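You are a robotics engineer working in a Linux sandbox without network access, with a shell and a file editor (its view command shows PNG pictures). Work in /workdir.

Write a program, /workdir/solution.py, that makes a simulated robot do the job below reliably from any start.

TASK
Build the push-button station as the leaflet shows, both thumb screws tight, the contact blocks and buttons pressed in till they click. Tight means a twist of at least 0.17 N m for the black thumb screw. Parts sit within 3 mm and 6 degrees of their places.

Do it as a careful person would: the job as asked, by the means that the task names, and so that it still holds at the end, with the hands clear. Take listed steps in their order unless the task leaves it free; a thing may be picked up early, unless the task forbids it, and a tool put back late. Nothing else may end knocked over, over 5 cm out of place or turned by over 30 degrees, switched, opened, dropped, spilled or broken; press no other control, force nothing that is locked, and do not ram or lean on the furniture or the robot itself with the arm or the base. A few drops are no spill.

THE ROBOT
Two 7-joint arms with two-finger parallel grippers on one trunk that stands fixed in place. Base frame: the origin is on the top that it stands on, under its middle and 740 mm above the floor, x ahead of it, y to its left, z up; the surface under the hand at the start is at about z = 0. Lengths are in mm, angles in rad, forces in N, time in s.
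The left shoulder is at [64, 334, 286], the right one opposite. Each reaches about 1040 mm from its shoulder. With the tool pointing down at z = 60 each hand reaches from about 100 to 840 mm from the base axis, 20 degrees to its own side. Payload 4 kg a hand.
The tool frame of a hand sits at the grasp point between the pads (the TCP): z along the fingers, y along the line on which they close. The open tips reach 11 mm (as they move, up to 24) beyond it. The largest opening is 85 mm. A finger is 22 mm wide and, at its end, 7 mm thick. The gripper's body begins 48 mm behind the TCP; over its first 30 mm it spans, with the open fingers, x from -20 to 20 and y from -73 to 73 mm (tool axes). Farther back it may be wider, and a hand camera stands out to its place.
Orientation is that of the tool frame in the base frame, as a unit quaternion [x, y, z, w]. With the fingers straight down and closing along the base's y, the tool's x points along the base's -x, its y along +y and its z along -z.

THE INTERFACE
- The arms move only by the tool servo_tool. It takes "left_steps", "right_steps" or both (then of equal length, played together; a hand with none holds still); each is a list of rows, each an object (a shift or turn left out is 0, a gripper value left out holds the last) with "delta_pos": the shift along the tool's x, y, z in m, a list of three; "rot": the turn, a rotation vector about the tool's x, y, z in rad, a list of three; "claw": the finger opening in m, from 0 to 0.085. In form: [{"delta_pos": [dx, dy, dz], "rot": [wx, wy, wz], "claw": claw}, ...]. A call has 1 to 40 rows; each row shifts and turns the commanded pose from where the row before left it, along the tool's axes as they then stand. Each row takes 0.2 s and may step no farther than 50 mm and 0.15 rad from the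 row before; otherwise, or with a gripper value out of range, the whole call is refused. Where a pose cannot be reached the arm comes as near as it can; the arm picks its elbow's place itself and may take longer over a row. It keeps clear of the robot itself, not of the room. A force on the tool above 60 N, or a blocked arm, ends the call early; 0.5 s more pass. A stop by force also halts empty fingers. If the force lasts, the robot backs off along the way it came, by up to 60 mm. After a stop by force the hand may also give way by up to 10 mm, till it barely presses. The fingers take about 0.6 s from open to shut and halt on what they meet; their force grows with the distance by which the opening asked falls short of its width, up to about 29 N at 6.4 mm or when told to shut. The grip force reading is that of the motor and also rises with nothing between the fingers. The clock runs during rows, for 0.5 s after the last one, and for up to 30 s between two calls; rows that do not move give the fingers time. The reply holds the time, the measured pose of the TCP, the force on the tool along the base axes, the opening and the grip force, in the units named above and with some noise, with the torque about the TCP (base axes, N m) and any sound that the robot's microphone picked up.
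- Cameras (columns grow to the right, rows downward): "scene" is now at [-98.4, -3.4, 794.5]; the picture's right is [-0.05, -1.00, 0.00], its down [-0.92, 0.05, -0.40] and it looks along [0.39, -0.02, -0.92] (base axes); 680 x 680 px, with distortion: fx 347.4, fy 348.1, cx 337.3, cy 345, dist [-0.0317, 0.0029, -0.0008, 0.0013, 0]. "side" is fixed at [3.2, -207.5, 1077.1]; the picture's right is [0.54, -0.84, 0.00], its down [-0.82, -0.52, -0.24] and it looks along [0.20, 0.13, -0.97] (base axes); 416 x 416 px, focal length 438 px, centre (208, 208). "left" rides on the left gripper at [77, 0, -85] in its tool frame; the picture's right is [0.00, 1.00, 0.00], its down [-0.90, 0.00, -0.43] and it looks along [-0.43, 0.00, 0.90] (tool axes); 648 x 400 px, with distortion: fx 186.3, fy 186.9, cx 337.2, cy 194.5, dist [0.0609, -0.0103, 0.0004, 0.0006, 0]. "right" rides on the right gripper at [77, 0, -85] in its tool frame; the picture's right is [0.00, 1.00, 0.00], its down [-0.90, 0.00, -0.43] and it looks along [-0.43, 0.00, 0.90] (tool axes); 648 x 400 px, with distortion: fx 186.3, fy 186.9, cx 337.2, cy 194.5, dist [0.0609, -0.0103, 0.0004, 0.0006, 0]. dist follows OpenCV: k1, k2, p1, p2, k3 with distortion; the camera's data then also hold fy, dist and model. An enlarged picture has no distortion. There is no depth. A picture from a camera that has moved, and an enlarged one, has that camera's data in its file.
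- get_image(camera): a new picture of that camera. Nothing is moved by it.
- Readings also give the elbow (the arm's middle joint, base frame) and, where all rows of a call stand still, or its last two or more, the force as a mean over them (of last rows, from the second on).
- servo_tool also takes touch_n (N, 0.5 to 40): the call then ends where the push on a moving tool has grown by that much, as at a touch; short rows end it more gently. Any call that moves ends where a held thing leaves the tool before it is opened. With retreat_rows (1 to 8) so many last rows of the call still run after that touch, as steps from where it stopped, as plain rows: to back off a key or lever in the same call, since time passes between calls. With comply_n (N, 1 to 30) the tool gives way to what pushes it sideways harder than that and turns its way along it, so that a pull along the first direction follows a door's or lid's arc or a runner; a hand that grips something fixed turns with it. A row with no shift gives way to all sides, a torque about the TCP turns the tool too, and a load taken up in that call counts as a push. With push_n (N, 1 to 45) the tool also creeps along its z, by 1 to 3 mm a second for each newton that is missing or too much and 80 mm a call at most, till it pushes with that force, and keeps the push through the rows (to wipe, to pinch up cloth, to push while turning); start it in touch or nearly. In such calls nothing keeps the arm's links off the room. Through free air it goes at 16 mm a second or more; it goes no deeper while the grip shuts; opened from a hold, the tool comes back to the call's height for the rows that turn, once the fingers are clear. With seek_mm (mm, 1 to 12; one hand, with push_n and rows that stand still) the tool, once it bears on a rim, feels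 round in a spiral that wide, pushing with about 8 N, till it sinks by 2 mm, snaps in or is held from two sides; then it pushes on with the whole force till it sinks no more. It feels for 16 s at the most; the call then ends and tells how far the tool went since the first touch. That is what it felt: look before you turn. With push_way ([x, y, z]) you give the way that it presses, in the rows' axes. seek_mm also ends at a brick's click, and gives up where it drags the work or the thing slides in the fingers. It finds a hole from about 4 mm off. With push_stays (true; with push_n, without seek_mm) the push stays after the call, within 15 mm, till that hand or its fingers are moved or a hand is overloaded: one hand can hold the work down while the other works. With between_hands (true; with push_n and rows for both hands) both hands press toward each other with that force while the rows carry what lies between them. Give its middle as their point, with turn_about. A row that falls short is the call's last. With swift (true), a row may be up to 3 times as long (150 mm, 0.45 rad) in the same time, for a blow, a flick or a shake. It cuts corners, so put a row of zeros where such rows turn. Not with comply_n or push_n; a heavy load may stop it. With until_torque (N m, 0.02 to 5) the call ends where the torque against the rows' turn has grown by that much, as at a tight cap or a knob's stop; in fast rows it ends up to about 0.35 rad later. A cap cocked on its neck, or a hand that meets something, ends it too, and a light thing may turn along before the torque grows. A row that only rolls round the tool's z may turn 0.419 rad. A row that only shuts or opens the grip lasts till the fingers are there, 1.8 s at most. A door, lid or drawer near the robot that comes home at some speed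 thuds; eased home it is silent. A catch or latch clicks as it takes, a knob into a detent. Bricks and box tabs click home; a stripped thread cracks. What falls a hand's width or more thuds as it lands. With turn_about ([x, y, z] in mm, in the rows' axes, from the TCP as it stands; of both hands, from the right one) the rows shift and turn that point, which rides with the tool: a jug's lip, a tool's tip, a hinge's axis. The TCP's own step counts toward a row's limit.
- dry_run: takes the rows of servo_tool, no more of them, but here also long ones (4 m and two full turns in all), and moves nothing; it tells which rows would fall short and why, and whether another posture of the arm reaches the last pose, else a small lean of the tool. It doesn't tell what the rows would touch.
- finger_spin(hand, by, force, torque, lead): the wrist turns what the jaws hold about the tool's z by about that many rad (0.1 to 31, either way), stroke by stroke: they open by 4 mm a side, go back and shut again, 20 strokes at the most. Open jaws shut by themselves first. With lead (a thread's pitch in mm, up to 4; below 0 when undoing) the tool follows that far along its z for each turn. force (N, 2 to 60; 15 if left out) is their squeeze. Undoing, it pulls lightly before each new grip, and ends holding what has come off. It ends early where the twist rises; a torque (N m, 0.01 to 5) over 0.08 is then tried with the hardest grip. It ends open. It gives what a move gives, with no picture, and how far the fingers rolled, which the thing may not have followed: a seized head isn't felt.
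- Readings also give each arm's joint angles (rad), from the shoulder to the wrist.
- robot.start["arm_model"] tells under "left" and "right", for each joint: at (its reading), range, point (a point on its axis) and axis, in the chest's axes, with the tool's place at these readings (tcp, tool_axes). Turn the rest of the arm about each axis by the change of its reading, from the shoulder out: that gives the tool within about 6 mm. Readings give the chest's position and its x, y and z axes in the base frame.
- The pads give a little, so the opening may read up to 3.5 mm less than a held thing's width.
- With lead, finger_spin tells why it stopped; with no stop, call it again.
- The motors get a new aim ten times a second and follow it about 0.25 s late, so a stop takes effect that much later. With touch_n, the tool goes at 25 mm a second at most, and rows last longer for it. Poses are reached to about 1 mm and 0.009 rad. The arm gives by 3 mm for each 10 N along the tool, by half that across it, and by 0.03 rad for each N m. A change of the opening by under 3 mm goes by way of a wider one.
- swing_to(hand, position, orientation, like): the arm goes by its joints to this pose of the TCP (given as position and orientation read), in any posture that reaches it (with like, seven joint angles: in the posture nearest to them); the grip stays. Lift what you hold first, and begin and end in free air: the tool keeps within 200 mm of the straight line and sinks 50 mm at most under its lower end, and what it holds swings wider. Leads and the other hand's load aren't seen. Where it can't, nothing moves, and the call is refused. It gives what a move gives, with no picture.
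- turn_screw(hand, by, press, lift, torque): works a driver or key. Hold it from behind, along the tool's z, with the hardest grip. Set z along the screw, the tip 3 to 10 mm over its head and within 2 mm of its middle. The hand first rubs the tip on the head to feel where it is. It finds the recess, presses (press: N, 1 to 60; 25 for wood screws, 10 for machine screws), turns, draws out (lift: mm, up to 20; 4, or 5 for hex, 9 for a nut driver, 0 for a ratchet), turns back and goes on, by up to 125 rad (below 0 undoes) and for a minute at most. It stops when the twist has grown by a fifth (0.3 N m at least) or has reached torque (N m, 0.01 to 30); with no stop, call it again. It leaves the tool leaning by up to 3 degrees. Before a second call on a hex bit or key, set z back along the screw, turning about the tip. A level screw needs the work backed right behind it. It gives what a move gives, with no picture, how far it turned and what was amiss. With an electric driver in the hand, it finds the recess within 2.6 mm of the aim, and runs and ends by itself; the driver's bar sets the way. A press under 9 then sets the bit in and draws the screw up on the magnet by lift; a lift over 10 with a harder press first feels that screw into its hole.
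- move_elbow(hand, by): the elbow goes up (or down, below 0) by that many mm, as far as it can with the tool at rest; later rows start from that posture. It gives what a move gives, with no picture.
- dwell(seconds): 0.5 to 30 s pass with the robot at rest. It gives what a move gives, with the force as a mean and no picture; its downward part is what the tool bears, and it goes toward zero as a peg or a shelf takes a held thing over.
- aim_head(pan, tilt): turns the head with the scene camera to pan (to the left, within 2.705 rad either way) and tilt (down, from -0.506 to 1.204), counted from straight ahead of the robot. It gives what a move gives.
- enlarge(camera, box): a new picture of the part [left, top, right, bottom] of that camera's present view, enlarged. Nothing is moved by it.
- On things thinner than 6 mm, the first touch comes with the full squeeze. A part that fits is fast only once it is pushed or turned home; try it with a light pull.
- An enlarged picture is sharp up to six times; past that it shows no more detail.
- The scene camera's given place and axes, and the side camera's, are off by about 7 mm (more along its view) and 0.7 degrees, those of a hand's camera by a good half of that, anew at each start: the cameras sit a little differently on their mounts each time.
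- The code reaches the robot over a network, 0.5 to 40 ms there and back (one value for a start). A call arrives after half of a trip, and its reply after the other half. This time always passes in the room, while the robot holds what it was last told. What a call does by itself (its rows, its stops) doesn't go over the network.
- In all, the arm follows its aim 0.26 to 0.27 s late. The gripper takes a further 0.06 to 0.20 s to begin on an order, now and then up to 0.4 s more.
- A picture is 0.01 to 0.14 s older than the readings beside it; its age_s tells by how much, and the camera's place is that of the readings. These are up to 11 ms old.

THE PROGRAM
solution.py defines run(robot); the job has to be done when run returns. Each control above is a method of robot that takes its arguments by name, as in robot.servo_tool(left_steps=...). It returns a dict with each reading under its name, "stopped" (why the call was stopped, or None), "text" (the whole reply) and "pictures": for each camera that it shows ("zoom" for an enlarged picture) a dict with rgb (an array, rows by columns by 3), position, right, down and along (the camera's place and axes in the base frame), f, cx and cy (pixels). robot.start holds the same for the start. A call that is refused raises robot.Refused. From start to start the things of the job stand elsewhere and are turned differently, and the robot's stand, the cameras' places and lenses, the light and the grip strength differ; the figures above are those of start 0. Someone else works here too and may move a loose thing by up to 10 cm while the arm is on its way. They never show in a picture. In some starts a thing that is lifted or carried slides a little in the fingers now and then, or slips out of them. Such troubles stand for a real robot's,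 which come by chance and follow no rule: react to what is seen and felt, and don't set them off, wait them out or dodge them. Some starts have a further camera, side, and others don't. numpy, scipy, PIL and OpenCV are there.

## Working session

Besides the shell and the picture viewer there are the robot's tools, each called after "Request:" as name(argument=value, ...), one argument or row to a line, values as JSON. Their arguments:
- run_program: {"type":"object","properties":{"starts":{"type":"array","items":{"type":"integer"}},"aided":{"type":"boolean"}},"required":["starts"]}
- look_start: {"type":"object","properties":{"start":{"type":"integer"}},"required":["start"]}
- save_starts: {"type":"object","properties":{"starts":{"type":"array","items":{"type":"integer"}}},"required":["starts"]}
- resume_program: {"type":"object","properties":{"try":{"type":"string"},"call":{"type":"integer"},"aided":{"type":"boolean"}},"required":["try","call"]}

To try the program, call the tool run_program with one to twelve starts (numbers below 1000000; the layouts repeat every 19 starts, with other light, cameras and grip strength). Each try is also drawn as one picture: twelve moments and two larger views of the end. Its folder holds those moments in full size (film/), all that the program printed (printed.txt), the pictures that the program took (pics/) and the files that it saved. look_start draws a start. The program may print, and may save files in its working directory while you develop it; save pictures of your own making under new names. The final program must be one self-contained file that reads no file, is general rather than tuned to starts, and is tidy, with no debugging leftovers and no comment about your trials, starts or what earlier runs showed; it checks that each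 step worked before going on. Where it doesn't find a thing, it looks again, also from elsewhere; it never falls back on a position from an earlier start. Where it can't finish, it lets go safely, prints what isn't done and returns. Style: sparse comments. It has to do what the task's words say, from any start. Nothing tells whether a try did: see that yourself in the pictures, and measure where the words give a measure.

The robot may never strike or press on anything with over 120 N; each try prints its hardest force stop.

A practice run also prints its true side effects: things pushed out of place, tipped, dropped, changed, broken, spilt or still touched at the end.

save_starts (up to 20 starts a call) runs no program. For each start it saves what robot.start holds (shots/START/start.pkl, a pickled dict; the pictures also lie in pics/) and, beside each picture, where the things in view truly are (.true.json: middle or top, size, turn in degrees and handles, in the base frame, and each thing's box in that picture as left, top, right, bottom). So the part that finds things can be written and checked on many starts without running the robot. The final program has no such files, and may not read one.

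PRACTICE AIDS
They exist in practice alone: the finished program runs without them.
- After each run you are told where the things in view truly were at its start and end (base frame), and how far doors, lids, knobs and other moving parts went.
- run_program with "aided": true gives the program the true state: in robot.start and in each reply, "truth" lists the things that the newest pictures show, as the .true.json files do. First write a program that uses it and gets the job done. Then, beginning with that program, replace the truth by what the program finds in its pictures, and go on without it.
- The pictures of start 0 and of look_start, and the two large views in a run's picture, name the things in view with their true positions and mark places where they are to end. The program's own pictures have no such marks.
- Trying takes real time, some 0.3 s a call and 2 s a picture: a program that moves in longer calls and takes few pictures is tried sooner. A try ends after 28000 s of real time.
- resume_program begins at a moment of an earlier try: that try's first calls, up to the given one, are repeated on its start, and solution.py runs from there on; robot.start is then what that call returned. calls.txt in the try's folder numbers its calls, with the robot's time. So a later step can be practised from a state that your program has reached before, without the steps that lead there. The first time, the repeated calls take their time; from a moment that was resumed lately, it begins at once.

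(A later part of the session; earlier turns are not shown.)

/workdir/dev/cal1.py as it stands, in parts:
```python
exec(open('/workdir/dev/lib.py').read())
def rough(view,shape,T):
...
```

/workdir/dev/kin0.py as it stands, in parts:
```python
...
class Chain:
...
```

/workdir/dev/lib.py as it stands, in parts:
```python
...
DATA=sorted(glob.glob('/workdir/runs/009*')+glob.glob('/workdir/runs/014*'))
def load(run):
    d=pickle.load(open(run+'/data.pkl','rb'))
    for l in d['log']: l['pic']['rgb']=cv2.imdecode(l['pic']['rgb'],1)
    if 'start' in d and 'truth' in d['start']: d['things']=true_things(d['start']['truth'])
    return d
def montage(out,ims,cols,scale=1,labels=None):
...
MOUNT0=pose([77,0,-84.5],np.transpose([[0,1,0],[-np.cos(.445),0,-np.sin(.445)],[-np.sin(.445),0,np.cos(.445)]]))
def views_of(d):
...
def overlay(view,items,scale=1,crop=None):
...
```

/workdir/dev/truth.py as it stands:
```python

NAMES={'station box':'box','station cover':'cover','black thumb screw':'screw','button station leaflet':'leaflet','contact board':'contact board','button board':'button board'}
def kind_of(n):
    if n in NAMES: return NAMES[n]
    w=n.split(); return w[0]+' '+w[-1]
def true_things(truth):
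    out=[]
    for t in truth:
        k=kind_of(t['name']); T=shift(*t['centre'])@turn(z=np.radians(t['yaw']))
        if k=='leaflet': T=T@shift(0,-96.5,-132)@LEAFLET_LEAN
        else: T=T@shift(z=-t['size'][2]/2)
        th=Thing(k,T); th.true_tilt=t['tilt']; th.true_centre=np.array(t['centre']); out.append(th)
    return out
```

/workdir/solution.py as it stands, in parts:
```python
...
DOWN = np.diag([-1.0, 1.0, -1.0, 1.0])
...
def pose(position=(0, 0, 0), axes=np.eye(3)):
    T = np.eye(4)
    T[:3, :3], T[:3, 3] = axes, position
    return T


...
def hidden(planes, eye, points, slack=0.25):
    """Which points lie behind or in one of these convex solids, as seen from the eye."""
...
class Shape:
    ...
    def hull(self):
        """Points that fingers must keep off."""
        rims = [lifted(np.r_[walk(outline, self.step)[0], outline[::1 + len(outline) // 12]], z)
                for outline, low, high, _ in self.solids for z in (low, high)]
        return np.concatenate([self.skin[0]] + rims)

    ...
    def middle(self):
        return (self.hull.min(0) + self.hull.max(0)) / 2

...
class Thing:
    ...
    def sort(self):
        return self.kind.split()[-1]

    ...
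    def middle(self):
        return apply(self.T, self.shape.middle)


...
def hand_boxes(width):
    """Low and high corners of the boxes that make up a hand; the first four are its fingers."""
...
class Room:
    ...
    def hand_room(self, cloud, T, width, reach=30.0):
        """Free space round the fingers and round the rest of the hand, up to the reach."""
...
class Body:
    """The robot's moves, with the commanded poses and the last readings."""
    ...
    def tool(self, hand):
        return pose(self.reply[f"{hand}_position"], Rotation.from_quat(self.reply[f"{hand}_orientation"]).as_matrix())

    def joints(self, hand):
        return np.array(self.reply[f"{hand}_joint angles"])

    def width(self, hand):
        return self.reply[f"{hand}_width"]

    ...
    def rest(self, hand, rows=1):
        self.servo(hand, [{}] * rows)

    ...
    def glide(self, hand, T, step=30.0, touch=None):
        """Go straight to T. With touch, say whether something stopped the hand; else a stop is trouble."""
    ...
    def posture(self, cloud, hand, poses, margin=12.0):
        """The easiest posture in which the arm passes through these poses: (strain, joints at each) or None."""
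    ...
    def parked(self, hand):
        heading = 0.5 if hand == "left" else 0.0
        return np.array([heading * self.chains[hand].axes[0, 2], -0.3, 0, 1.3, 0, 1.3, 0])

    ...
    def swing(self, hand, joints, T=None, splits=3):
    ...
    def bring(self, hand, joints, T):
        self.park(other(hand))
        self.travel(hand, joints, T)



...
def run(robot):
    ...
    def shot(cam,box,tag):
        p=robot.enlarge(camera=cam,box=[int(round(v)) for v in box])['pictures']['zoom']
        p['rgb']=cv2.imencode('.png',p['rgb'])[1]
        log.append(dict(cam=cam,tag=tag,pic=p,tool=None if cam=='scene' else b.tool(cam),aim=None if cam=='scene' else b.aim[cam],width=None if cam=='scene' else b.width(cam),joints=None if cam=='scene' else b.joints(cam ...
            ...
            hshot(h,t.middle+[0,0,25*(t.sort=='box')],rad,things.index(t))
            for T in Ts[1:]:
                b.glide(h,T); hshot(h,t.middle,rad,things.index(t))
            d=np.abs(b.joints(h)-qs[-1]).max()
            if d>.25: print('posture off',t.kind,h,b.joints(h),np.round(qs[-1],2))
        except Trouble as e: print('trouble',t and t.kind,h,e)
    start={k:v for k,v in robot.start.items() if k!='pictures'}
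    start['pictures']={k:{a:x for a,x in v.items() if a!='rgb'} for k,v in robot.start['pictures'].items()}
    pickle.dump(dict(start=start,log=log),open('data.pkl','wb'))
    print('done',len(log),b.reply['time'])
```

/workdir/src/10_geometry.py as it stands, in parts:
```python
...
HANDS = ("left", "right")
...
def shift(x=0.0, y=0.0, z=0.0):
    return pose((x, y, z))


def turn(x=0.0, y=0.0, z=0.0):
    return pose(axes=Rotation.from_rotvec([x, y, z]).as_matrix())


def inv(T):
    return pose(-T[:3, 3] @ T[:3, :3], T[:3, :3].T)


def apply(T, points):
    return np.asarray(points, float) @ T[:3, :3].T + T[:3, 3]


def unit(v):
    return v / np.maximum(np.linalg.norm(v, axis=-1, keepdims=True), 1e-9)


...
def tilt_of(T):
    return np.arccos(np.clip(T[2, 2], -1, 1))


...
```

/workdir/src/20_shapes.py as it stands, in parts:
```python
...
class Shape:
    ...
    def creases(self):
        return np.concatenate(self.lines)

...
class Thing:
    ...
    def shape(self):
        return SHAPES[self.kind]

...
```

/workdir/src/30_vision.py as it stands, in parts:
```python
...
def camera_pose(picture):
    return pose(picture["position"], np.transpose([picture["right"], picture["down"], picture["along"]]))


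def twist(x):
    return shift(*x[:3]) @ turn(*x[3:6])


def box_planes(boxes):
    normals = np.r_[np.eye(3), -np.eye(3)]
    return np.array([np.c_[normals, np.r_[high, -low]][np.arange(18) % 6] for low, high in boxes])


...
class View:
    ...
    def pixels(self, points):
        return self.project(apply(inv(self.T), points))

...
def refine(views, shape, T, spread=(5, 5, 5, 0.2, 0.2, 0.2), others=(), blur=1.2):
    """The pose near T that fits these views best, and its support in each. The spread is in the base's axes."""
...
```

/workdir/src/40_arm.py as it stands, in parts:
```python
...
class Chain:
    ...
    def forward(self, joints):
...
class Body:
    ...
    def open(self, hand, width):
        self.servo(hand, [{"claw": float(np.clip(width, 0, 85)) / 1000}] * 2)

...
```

View /workdir/v/a.png

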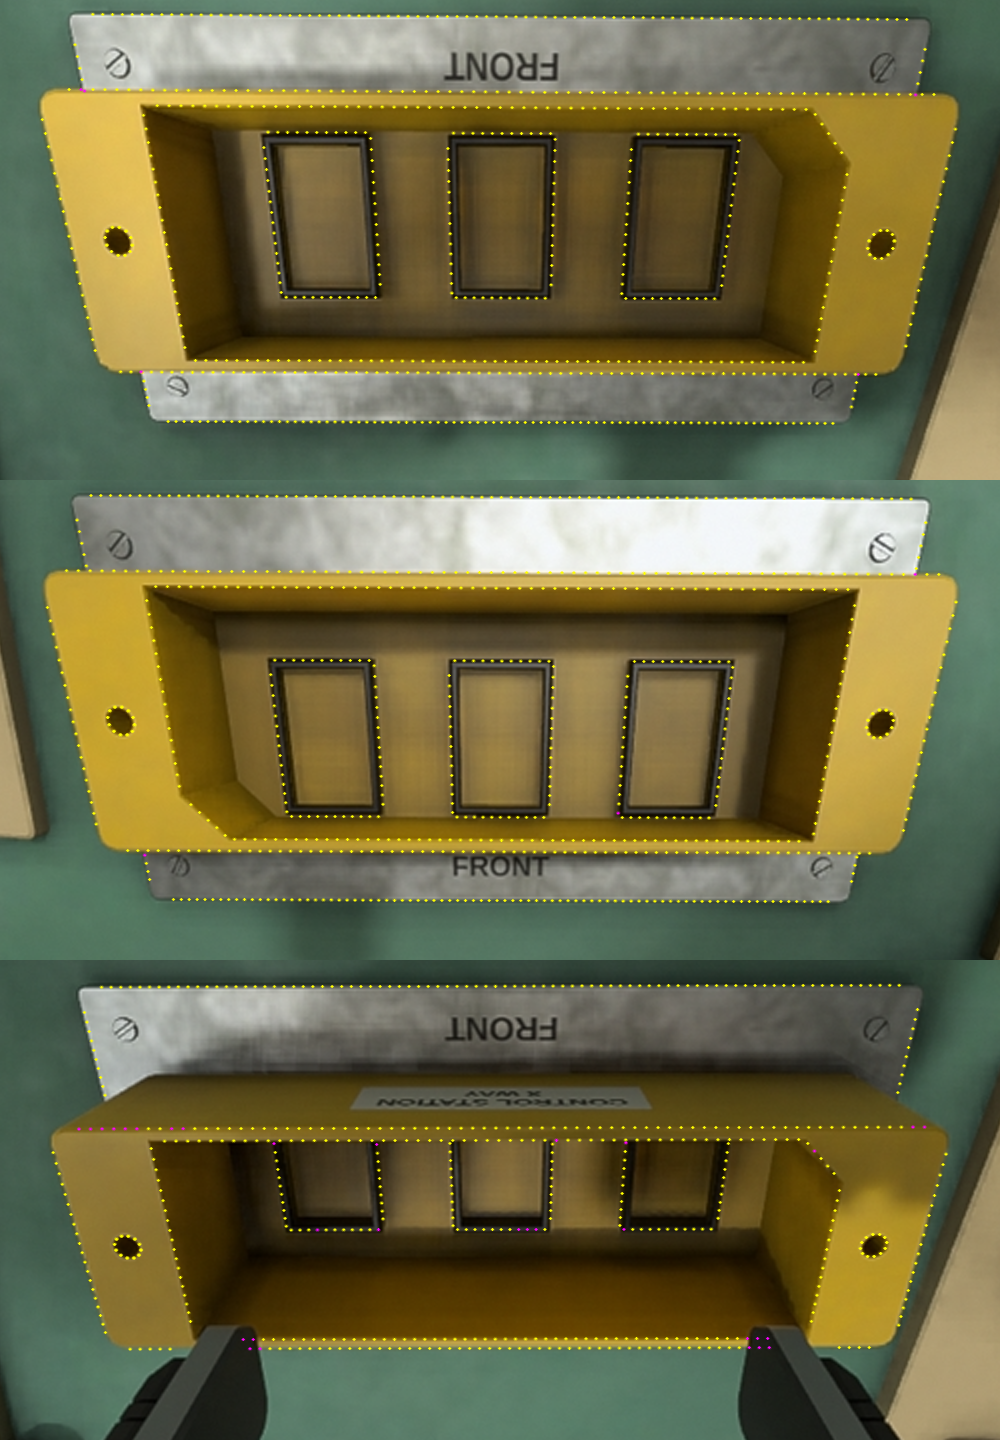

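```bash
cd /workdir && cat > dev/cal2.py <<'EOF'
exec(open('/workdir/dev/lib.py').read())
from scipy.optimize import least_squares
def rough(view,shape,T):
    best=None
    for dx,dy,dz in product((-4,4),(-4,4),(-6,6)):
        A,s=refine([view],shape,shift(dx,dy,dz)@T,(8,8,8,.02,.02,.02),blur=3)
        if best is None or s[0]>best[0]: best=s[0],A
        if s[0]>.93: break
    return refine([view],shape,best[1],(8,8,8,.05,.05,.05))
out={}
for r in DATA:
    d=load(r);cams=views_of(d);box=[t for t in d['things'] if t.kind=='box'][0]
    chains={h:Chain(d['start'],h) for h in HANDS}
    for h in HANDS:
        L=[l for l in d['log'] if l['tag']==d['things'].index(box) and l['cam']==h]
        rel=[];sup=[]
        for l in L:
            T,s=rough(l['view'],box.shape,box.T);rel.append(inv(l['view'].T)@T);sup.append(s[0])
        pts=box.shape.creases[::9,:3]
        txt=f"{r[-3:]} {h:5} n={len(L)} sup {min(sup):.2f}"
        for name,src in (('tcp',[l['tool'] for l in L]),('cam',[camera_pose(l['pic'])@inv(MOUNT0) for l in L]),('fk',[chains[h].forward(l['joints'])[2] for l in L])):
            def res(x):
                B=box.T@shift(x[0],x[1],0)@turn(z=x[2]);M=MOUNT0@twist(x[3:]);o=[]
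                for S,R in zip(src,rel):
                    a=apply(inv(S@M)@B,pts);b=apply(R,pts);o.append(((a[:,:2]/a[:,2:]-b[:,:2]/b[:,2:])*b[:,2:]).ravel())
                return np.concatenate(o)
            s=least_squares(res,np.zeros(9))
            txt+=f" | {name} rms {np.sqrt((s.fun**2).mean()):.3f} box {s.x[:2]} {s.x[2]*57.3:.2f}"
            if name=='tcp': txt+=f" M {s.x[3:6].round(1)} {(s.x[6:]*1000).round(0)}"; out[r,h]=(box.T@shift(*s.x[:2],0)@turn(z=s.x[2]),MOUNT0@twist(s.x[3:]))
        print(txt)
pickle.dump(out,open('/workdir/dev/cal.pkl','wb'))
EOF
python3 dev/cal2.py
```

```text
rt0 left  n=5 sup 0.94 | tcp rms 0.158 box [ 0.43 -0.29] -0.17 M [ 0.5  0.6 -8.4] [2. 1. 1.] | cam rms 0.112 box [ 1.18 -0.88] -0.07 | fk rms 0.242 box [ 0.38 -0.31] 0.19
rt0 right n=5 sup 0.94 | tcp rms 0.146 box [ 0.3  -0.25] 0.34 M [2.1 0.2 6. ] [ 6.  1. -6.] | cam rms 0.120 box [-0.2  -0.61] 0.15 | fk rms 0.291 box [ 0.67 -0.57] 0.16
210 left  n=4 sup 0.99 | tcp rms 0.105 box [0.18 0.4 ] -0.15 M [ 1.3 -1.6 -7.7] [ 0. -6.  9.] | cam rms 0.088 box [0.97 1.06] 0.90 | fk rms 0.333 box [0.54 0.04] -1.72
210 right n=4 sup 0.99 | tcp rms 0.133 box [0.23 0.24] -0.58 M [-1.5 -1.5  9.3] [ 7. -8. 20.] | cam rms 0.076 box [0.35 0.2 ] -0.61 | fk rms 0.250 box [0.13 0.21] -0.37
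218 left  n=4 sup 0.98 | tcp rms 0.129 box [0.03 0.49] 0.10 M [ 3.7 -1.9 -4.3] [ 2.  8. -7.] | cam rms 0.104 box [-0.34  1.42] -0.42 | fk rms 0.372 box [0.03 0.52] -3.05
218 right n=4 sup 0.98 | tcp rms 0.142 box [-0.16  0.53] -0.50 M [ 4.7 -0.7 -6.5] [7. 1. 3.] | cam rms 0.093 box [0.14 0.29] -1.43 | fk rms 0.208 box [-0.46  0.54] -2.56
219 left  n=4 sup 0.97 | tcp rms 0.167 box [-0.06  0.08] 2.18 M [-0.3  2.1  2.5] [ -2.  14. -33.] | cam rms 0.108 box [0.11 0.53] -0.35 | fk rms 0.241 box [-0.31 -0.05] 0.99
219 right n=4 sup 0.94 | tcp rms 0.137 box [-0.07 -0.09] -0.25 M [ 1.3  0.7 -2.9] [0. 1. 3.] | cam rms 0.111 box [-0.31 -0.79] -0.54 | fk rms 0.249 box [0.02 0.22] 3.08
222 left  n=4 sup 0.94 | tcp rms 0.089 box [-0.46  0.18] 0.93 M [-0.4  1.5 -6.3] [ -1.   9. -11.] | cam rms 0.105 box [-1.08  0.02] -0.68 | fk rms 0.279 box [-0.32  0.09] -1.54
222 right n=4 sup 0.97 | tcp rms 0.089 box [-0.41  0.18] -0.06 M [ 3.7 -0.1 -5.7] [ 1. -2. -2.] | cam rms 0.108 box [-0.29  0.71] 0.15 | fk rms 0.222 box [-0.4   0.28] -1.06
224 left  n=4 sup 0.99 | tcp rms 0.108 box [-0.56  0.17] -0.71 M [ 0.2  3.3 -0.4] [-6. -5.  9.] | cam rms 0.140 box [ 0.12 -0.13] -0.40 | fk rms 0.174 box [-0.65  0.57] 2.57
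224 right n=4 sup 0.98 | tcp rms 0.167 box [-0.43  0.22] 1.43 M [ 0.5 -0.2  1.2] [ -1.  12. -16.] | cam rms 0.113 box [-0.65 -0.1 ] 1.18 | fk rms 0.132 box [-0.72  0.44] 1.30
225 left  n=4 sup 0.99 | tcp rms 0.140 box [0.24 0.1 ] 1.53 M [0.4 0.8 4.6] [  7.  13. -14.] | cam rms 0.110 box [-0.37 -0.77] 0.75 | fk rms 0.348 box [0.71 0.31] 2.24
225 right n=4 sup 0.97 | tcp rms 0.106 box [0.22 0.15] -0.29 M [1.  1.7 2.6] [-2. -7.  5.] | cam rms 0.146 box [-0.24  0.12] -0.40 | fk rms 0.422 box [0.11 0.59] 2.16
227 left  n=4 sup 0.99 | tcp rms 0.126 box [-0.16 -0.09] 0.01 M [-0.9  2.2  2.7] [6. 5. 2.] | cam rms 0.169 box [-0.89  1.07] -0.54 | fk rms 0.176 box [-0.02  0.17] 1.21
227 right n=4 sup 0.98 | tcp rms 0.132 box [-0.05  0.1 ] -0.04 M [-0.2 -1.8 -5.5] [3. 4. 5.] | cam rms 0.090 box [0.38 0.44] 0.22 | fk rms 0.169 box [-0.31 -0.13] -0.81
```

```bash
cd /workdir && sed -i 's/return np.concatenate(o)$/return np.concatenate(o+[[x[2]*1e4]])/' dev/cal2.py && python3 dev/cal2.py >/dev/null && cat >> dev/lib.py <<'EOF'
def calibrated(r):
    d=load(r);cams=views_of(d);cal=pickle.load(open('/workdir/dev/cal.pkl','rb'))
    for h in HANDS: cams[h].mount=cal[r,h][1]
    d['cams']=cams;d['box']=cal[r,'left'][0];return d
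EOF
cat > dev/fit1.py <<'EOF'
exec(open('/workdir/dev/lib.py').read())
ims={}
for r in DATA:
    d=calibrated(r)
    for i,t in enumerate(d['things']):
        V=[l['view'] for l in d['log'] if l['tag']==i and l['cam']!='scene']
        if not V or t.sort=='box' or t.true_tilt>3: continue
        T,s=refine(V,t.shape,t.T,(2,2,2,.01,.01,.03),blur=1)
        S=[refine([v],t.shape,T,(3,3,3,.05,.05,.05),blur=.6) for v in V]
        print(r[-3:],t.kind,np.array(s),(T-t.T)[:3,3],'| single',*[f"{(A-T)[2,3]:.1f} {tilt_of(A)*57.3:.1f} {q[0]:.2f};" for A,q in S]) if r in DATA[:3] else 0
        k=t.kind if t.kind=='red button' else t.sort
        ims.setdefault(k,[]).append(overlay(V[0],[(t.shape,T)],2,(520,440)))
montage('v/a.png',[i for k in('block','screw','plate','button','red button') for i in ims[k][1:3]]+ims['cover'][:2],3,1)
EOF
python3 dev/fit1.py
```

```text
rt0 green plate [0.8  0.76] [-0.14  0.19  0.39] | single -1.3 1.3 0.84; -0.6 1.0 0.76;
rt0 red plate [0.87 0.82] [-0.11 -0.21  0.85] | single -0.4 0.7 0.88; -0.8 0.6 0.87;
rt0 blue plate [0.72 0.82] [-0.32  0.25  0.2 ] | single -0.6 0.9 0.76; -0.6 1.0 0.84;
rt0 green block [0.76 0.86] [-0.28  0.2   0.63] | single -3.1 0.6 0.93; -1.7 0.2 0.96;
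rt0 red block [0.96 0.92] [-0.11 -0.08  0.41] | single -0.6 0.4 0.97; -1.2 0.6 0.98;
rt0 green block [0.89 0.95] [-0.28 -0.24 -0.12] | single -0.6 0.5 0.96; -1.2 0.4 0.95;
rt0 screw [0.69 0.72] [ 0.23 -0.29  0.38] | single 0.0 2.5 0.72; -0.2 1.8 0.74;
rt0 screw [0.75 0.61] [-0.28 -0.02  0.57] | single -0.4 3.0 0.76; -0.7 3.0 0.70;
rt0 green button [0.83 0.85] [ 0.57  0.27 -0.11] | single -2.5 0.5 0.92; -1.9 0.3 0.93;
rt0 red button [0.9  0.83] [-0.1  -0.66 -1.05] | single -1.0 0.9 0.94; -1.0 1.2 0.94;
rt0 blue button [0.84 0.9 ] [0.04 0.   0.13] | single -2.4 2.2 0.94; -2.3 0.9 0.96;
210 blue plate [0.69 0.66] [-0.37  0.24  1.37] | single -2.7 1.1 0.93; -1.8 1.5 0.86;
210 green block [0.67 0.94] [-0.35 -1.23 -1.31] | single 0.6 1.0 0.97; 1.0 0.7 0.96;
210 red block [0.81 0.75] [0.07 0.82 0.9 ] | single -1.8 0.1 0.96; -2.5 0.6 0.91;
210 green block [0.93 0.53] [-0.38  0.58  0.44] | single -1.0 0.3 0.97; -3.1 0.8 0.89;
210 screw [0.45 0.71] [-0.34 -0.39 -0.3 ] | single -2.7 1.8 0.91; -1.5 1.3 0.69;
210 screw [0.73 0.7 ] [0.06 0.59 0.41] | single -0.2 3.3 0.72; -0.9 3.3 0.76;
210 green button [0.77 0.66] [-0.28 -0.06  0.08] | single -1.1 0.6 0.91; -2.0 0.5 0.93;
210 red button [0.75 0.43] [-0.14  0.77 -1.26] | single -0.6 1.0 0.85; -0.9 1.7 0.90;
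210 blue button [0.83 0.66] [-0.65  0.43 -0.64] | single -1.0 0.6 0.89; -2.0 0.5 0.90;
218 green plate [0.78 0.8 ] [-0.22  0.65  1.79] | single -2.4 1.5 0.88; -1.5 1.6 0.89;
218 green block [0.68 0.77] [-0.59  0.79  0.16] | single -2.6 0.7 0.95; -0.5 0.4 0.97;
218 green button [0.69 0.79] [-1.02 -0.17 -0.82] | single -1.9 0.5 0.94; -1.6 0.3 0.90;
218 red button [0.74 0.67] [-0.13 -1.07  0.02] | single -1.9 1.2 0.94; -2.1 1.0 0.95;
```

View /workdir/v/a.png

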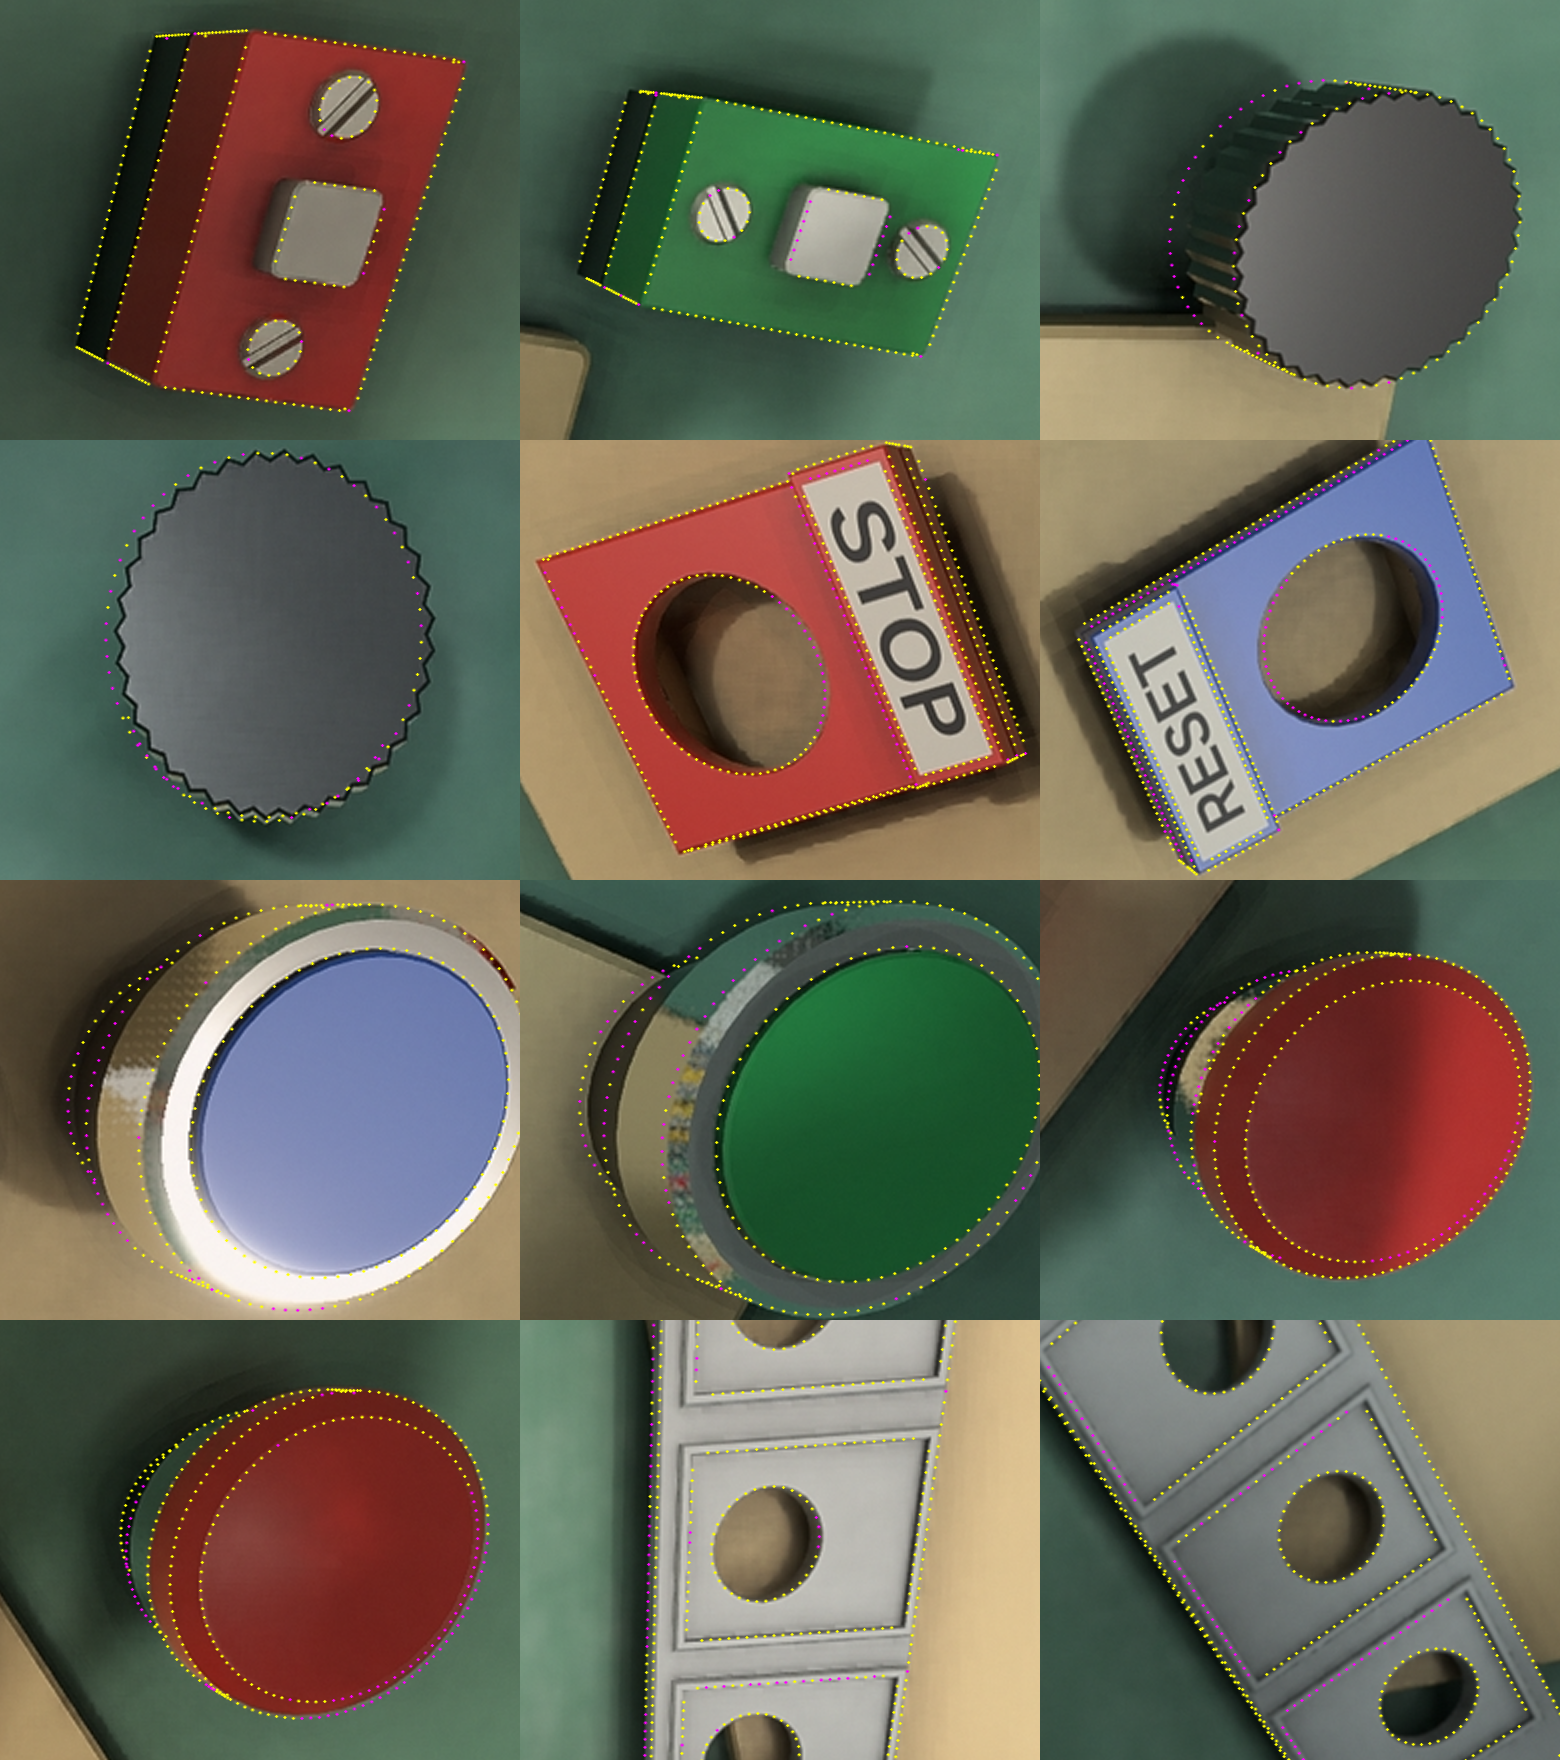

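```bash
cd /workdir && cat > dev/side.py <<'EOF'

import pickle
def run(robot):
    b=Body(robot); log=[]
    things=b.room.things=true_things(robot.start['truth']); b.room.far=690; b.room.right=-680
    M=pose([77,0,-84.5],np.transpose([[0,1,0],[-np.cos(.445),0,-np.sin(.445)],[-np.sin(.445),0,np.cos(.445)]]))
    def shot(h,P,rad,tag):
        c=apply(inv(b.tool(h)@M),P);u=c[:2]/c[2]*187+[337.2,194.5];r=max(33,187*rad/c[2])
        p=robot.enlarge(camera=h,box=[int(v) for v in(max(0,u[0]-r*1.62),max(0,u[1]-r),min(648,u[0]+r*1.62),min(400,u[1]+r))])['pictures']['zoom']
        p['rgb']=cv2.imencode('.png',p['rgb'])[1]
        log.append(dict(cam=h,tag=tag,pic=p,tool=b.tool(h),aim=b.aim[h],width=b.width(h),joints=b.joints(h)))
    for h in HANDS: b.glide(h,shift(-40,0,100)@b.aim[h])
    for h in HANDS: b.swing(h,b.parked(h))
    cloud=b.room.cloud(); rng=np.random.default_rng(1); h='right'
    box=[t for t in things if t.kind=='box'][0]
    for a,x in ((np.pi/2,-50),(0,-30),(-np.pi/2,50),(np.pi,30)):
        T=box.T@shift(x,0,130)@turn(z=a)@DOWN; p=b.posture(cloud,h,[T])
        if p: b.bring(h,p[1][0],T); b.rest(h); shot(h,box.middle+[0,0,15],105,things.index(box))
    for t in things:
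        if t.sort in('leaflet','board') or t.kind in('red plate','green plate','green block','blue button'): continue
        opts=[]
        for i in range(6000):
            el=rng.uniform(.05,.5)+(.6 if t.sort=='box' else 0);az=rng.uniform(0,6.3);D=rng.uniform(95,150)
            eye=t.middle+D*np.array([np.cos(az)*np.cos(el),np.sin(az)*np.cos(el),np.sin(el)])
            R=turn(z=az+np.pi+rng.uniform(-.7,.7))@DOWN@turn(y=rng.uniform(-1.2,-.2))
            T=shift(*(eye-apply(R,M[:3,3])))@R
            c=apply(inv(T@M),t.middle)
            if c[2]<50 or abs(c[0])>.8*c[2] or abs(c[1])>.6*c[2] or T[2,3]<35: continue
            if hidden(box_planes(hand_boxes(85)[:8]),M[:3,3],apply(inv(T)@t.T,t.shape.hull[::25])).any() and t.sort not in('cover','box'): continue
            opts.append((el,az,T))
        opts.sort(key=lambda o:o[0]);got=[]
        for el,az,T in opts:
            if any(np.cos(az-a)>.5 for a in got): continue
            if min(b.room.hand_room(cloud,T,85))<12: continue
            eye=apply(T,M[:3,3])
            if t.sort!='box' and any(hidden(o.shape.planes,apply(inv(o.T),eye),apply(inv(o.T),t.middle[None])).any() for o in things if o is not t): continue
            p=b.posture(cloud,h,[shift(z=100)@T,T])
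            if not p or p[0]>1.2: continue
            try:
                b.bring(h,p[1][0],shift(z=100)@T); b.glide(h,T); shot(h,t.middle,28,things.index(t)); b.glide(h,shift(z=100)@T)
            except Trouble as e: print(e); continue
            got.append(az); print(t.kind,round(el,2))
            if len(got)==2: break
    start={k:v for k,v in robot.start.items() if k!='pictures'}
    pickle.dump(dict(start=start,log=log),open('data.pkl','wb'))
EOF
cat src/10* src/20* src/30* src/40* dev/truth.py dev/side.py > solution.py; python3 -m py_compile solution.py
```

```text
(no output)
```

Request:
run_program(
  starts=[0],
  aided=true,
)

```text
start 0: the program ran to its end; ended at 216 s after 83 calls; force stops 0; side effects: none; picture: runs/015_start0/film.png
truly, at the start (base frame, mm): station box middle [361.0, -79.0, 25.0], turned 95.0 degrees; station cover middle [156.0, 236.0, 7.0], turned -95.0 degrees; green legend plate middle [254.0, -321.0, 22.0], turned -89.0 degrees; red legend plate middle [255.0, -389.0, 22.0], turned -89.0 degrees; blue legend plate middle [253.0, -253.0, 22.0], turned -89.0 degrees; green contact block middle [220.0, 126.0, 27.0], turned -165.0 degrees; red contact block middle [197.0, -100.0, 17.0], turned 75.0 degrees; green contact block middle [437.0, 70.0, 17.0], turned -1.0 degrees; black thumb screw middle [222.0, 313.0, 26.0], turned 139.0 degrees; black thumb screw middle [233.0, 75.0, 16.0], turned 99.0 degrees; green push button middle [150.0, -216.0, 17.0], turned -134.0 degrees; red push button middle [400.0, -421.0, 35.0], turned -84.0 degrees; blue push button middle [314.0, -373.0, 27.0], turned -135.0 degrees; button station leaflet middle [584.0, 15.0, 133.0], turned -84.0 degrees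; button board middle [307.0, -320.0, 16.0], turned -89.0 degrees; contact board middle [319.0, 200.0, 13.0], turned -90.0 degrees
truly, at the end (base frame, mm): station box middle [361.0, -79.0, 25.0], turned 95.0 degrees; station cover middle [156.0, 236.0, 7.0], turned -95.0 degrees; green legend plate middle [254.0, -321.0, 22.0], turned -89.0 degrees; red legend plate middle [255.0, -389.0, 22.0], turned -89.0 degrees; blue legend plate middle [253.0, -253.0, 22.0], turned -89.0 degrees; green contact block middle [220.0, 126.0, 27.0], turned -165.0 degrees; red contact block middle [197.0, -100.0, 17.0], turned 75.0 degrees; green contact block middle [437.0, 70.0, 17.0], turned -1.0 degrees; black thumb screw middle [222.0, 313.0, 26.0], turned 139.0 degrees; black thumb screw middle [233.0, 75.0, 16.0], turned 99.0 degrees; green push button middle [150.0, -216.0, 17.0], turned -134.0 degrees; red push button middle [400.0, -421.0, 35.0], turned -84.0 degrees; blue push button middle [314.0, -373.0, 27.0], turned -135.0 degrees; button board middle [307.0, -320.0, 16.0], turned -89.0 degrees
box 0.65
box 0.65
no free way for the right arm
cover 0.24
cover 0.24
blue plate 0.09
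blue plate 0.12
red block 0.12
no free way for the right arm
red block 0.17
screw 0.12
screw 0.15
screw 0.15
screw 0.18
green button 0.13
green button 0.14
red button 0.06
red button 0.11
```

```bash
cd /workdir && cat > dev/side2.py <<'EOF'
exec(open('/workdir/dev/lib.py').read())
d=load('runs/015_start0');cams=views_of(d);cal=pickle.load(open('/workdir/dev/cal.pkl','rb'))
B,M=cal[DATA[0],'right'];cams['right'].mount=M
ims=[];lab=[]
for l in d['log']:
    t=d['things'][l['tag']];v=l['view']
    if t.sort in('box',): continue
    T=t.T
    e=v.T[:3,3]-T[:3,3];r=unit(np.array([-e[1],e[0],0]))
    if t.sort in('screw','button'):
        s=9;xs=np.arange(-22*s,22*s)/s;zs=52-np.arange(0,56*s)/s
        P=T[:3,3]+xs[None,:,None]*r+zs[:,None,None]*np.array([0,0,1.])
        im=cv2.remap(v.rgb,v.pixels(P).astype(np.float32),None,cv2.INTER_CUBIC)
        im=(255*(im/255)**.7).astype(np.uint8)
        for z in range(0,52,2):
            y=(52-z)*s; cv2.line(im,(0,y),(44*s if z%10==0 else 30,y),(255,255,0),1) ; cv2.putText(im,str(z),(32,y+3),0,.35,(255,255,255))
        for x in range(-20,21,5): cv2.line(im,((x+22)*s,52*s),((x+22)*s,54*s),(255,255,0),1)
    else: im=overlay(v,[(t.shape,T)],1.2,(396,504))
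    ims.append(im);lab.append(t.kind)
k=[i for i,x in enumerate(lab) if x.split()[-1] in('screw','button')][2:]+[i for i,x in enumerate(lab) if x.split()[-1] not in('screw','button')]
montage('v/a.png',[ims[i] for i in k],4,1,[lab[i] for i in k])
EOF
python3 dev/side2.py
```

```text
(no output)
```

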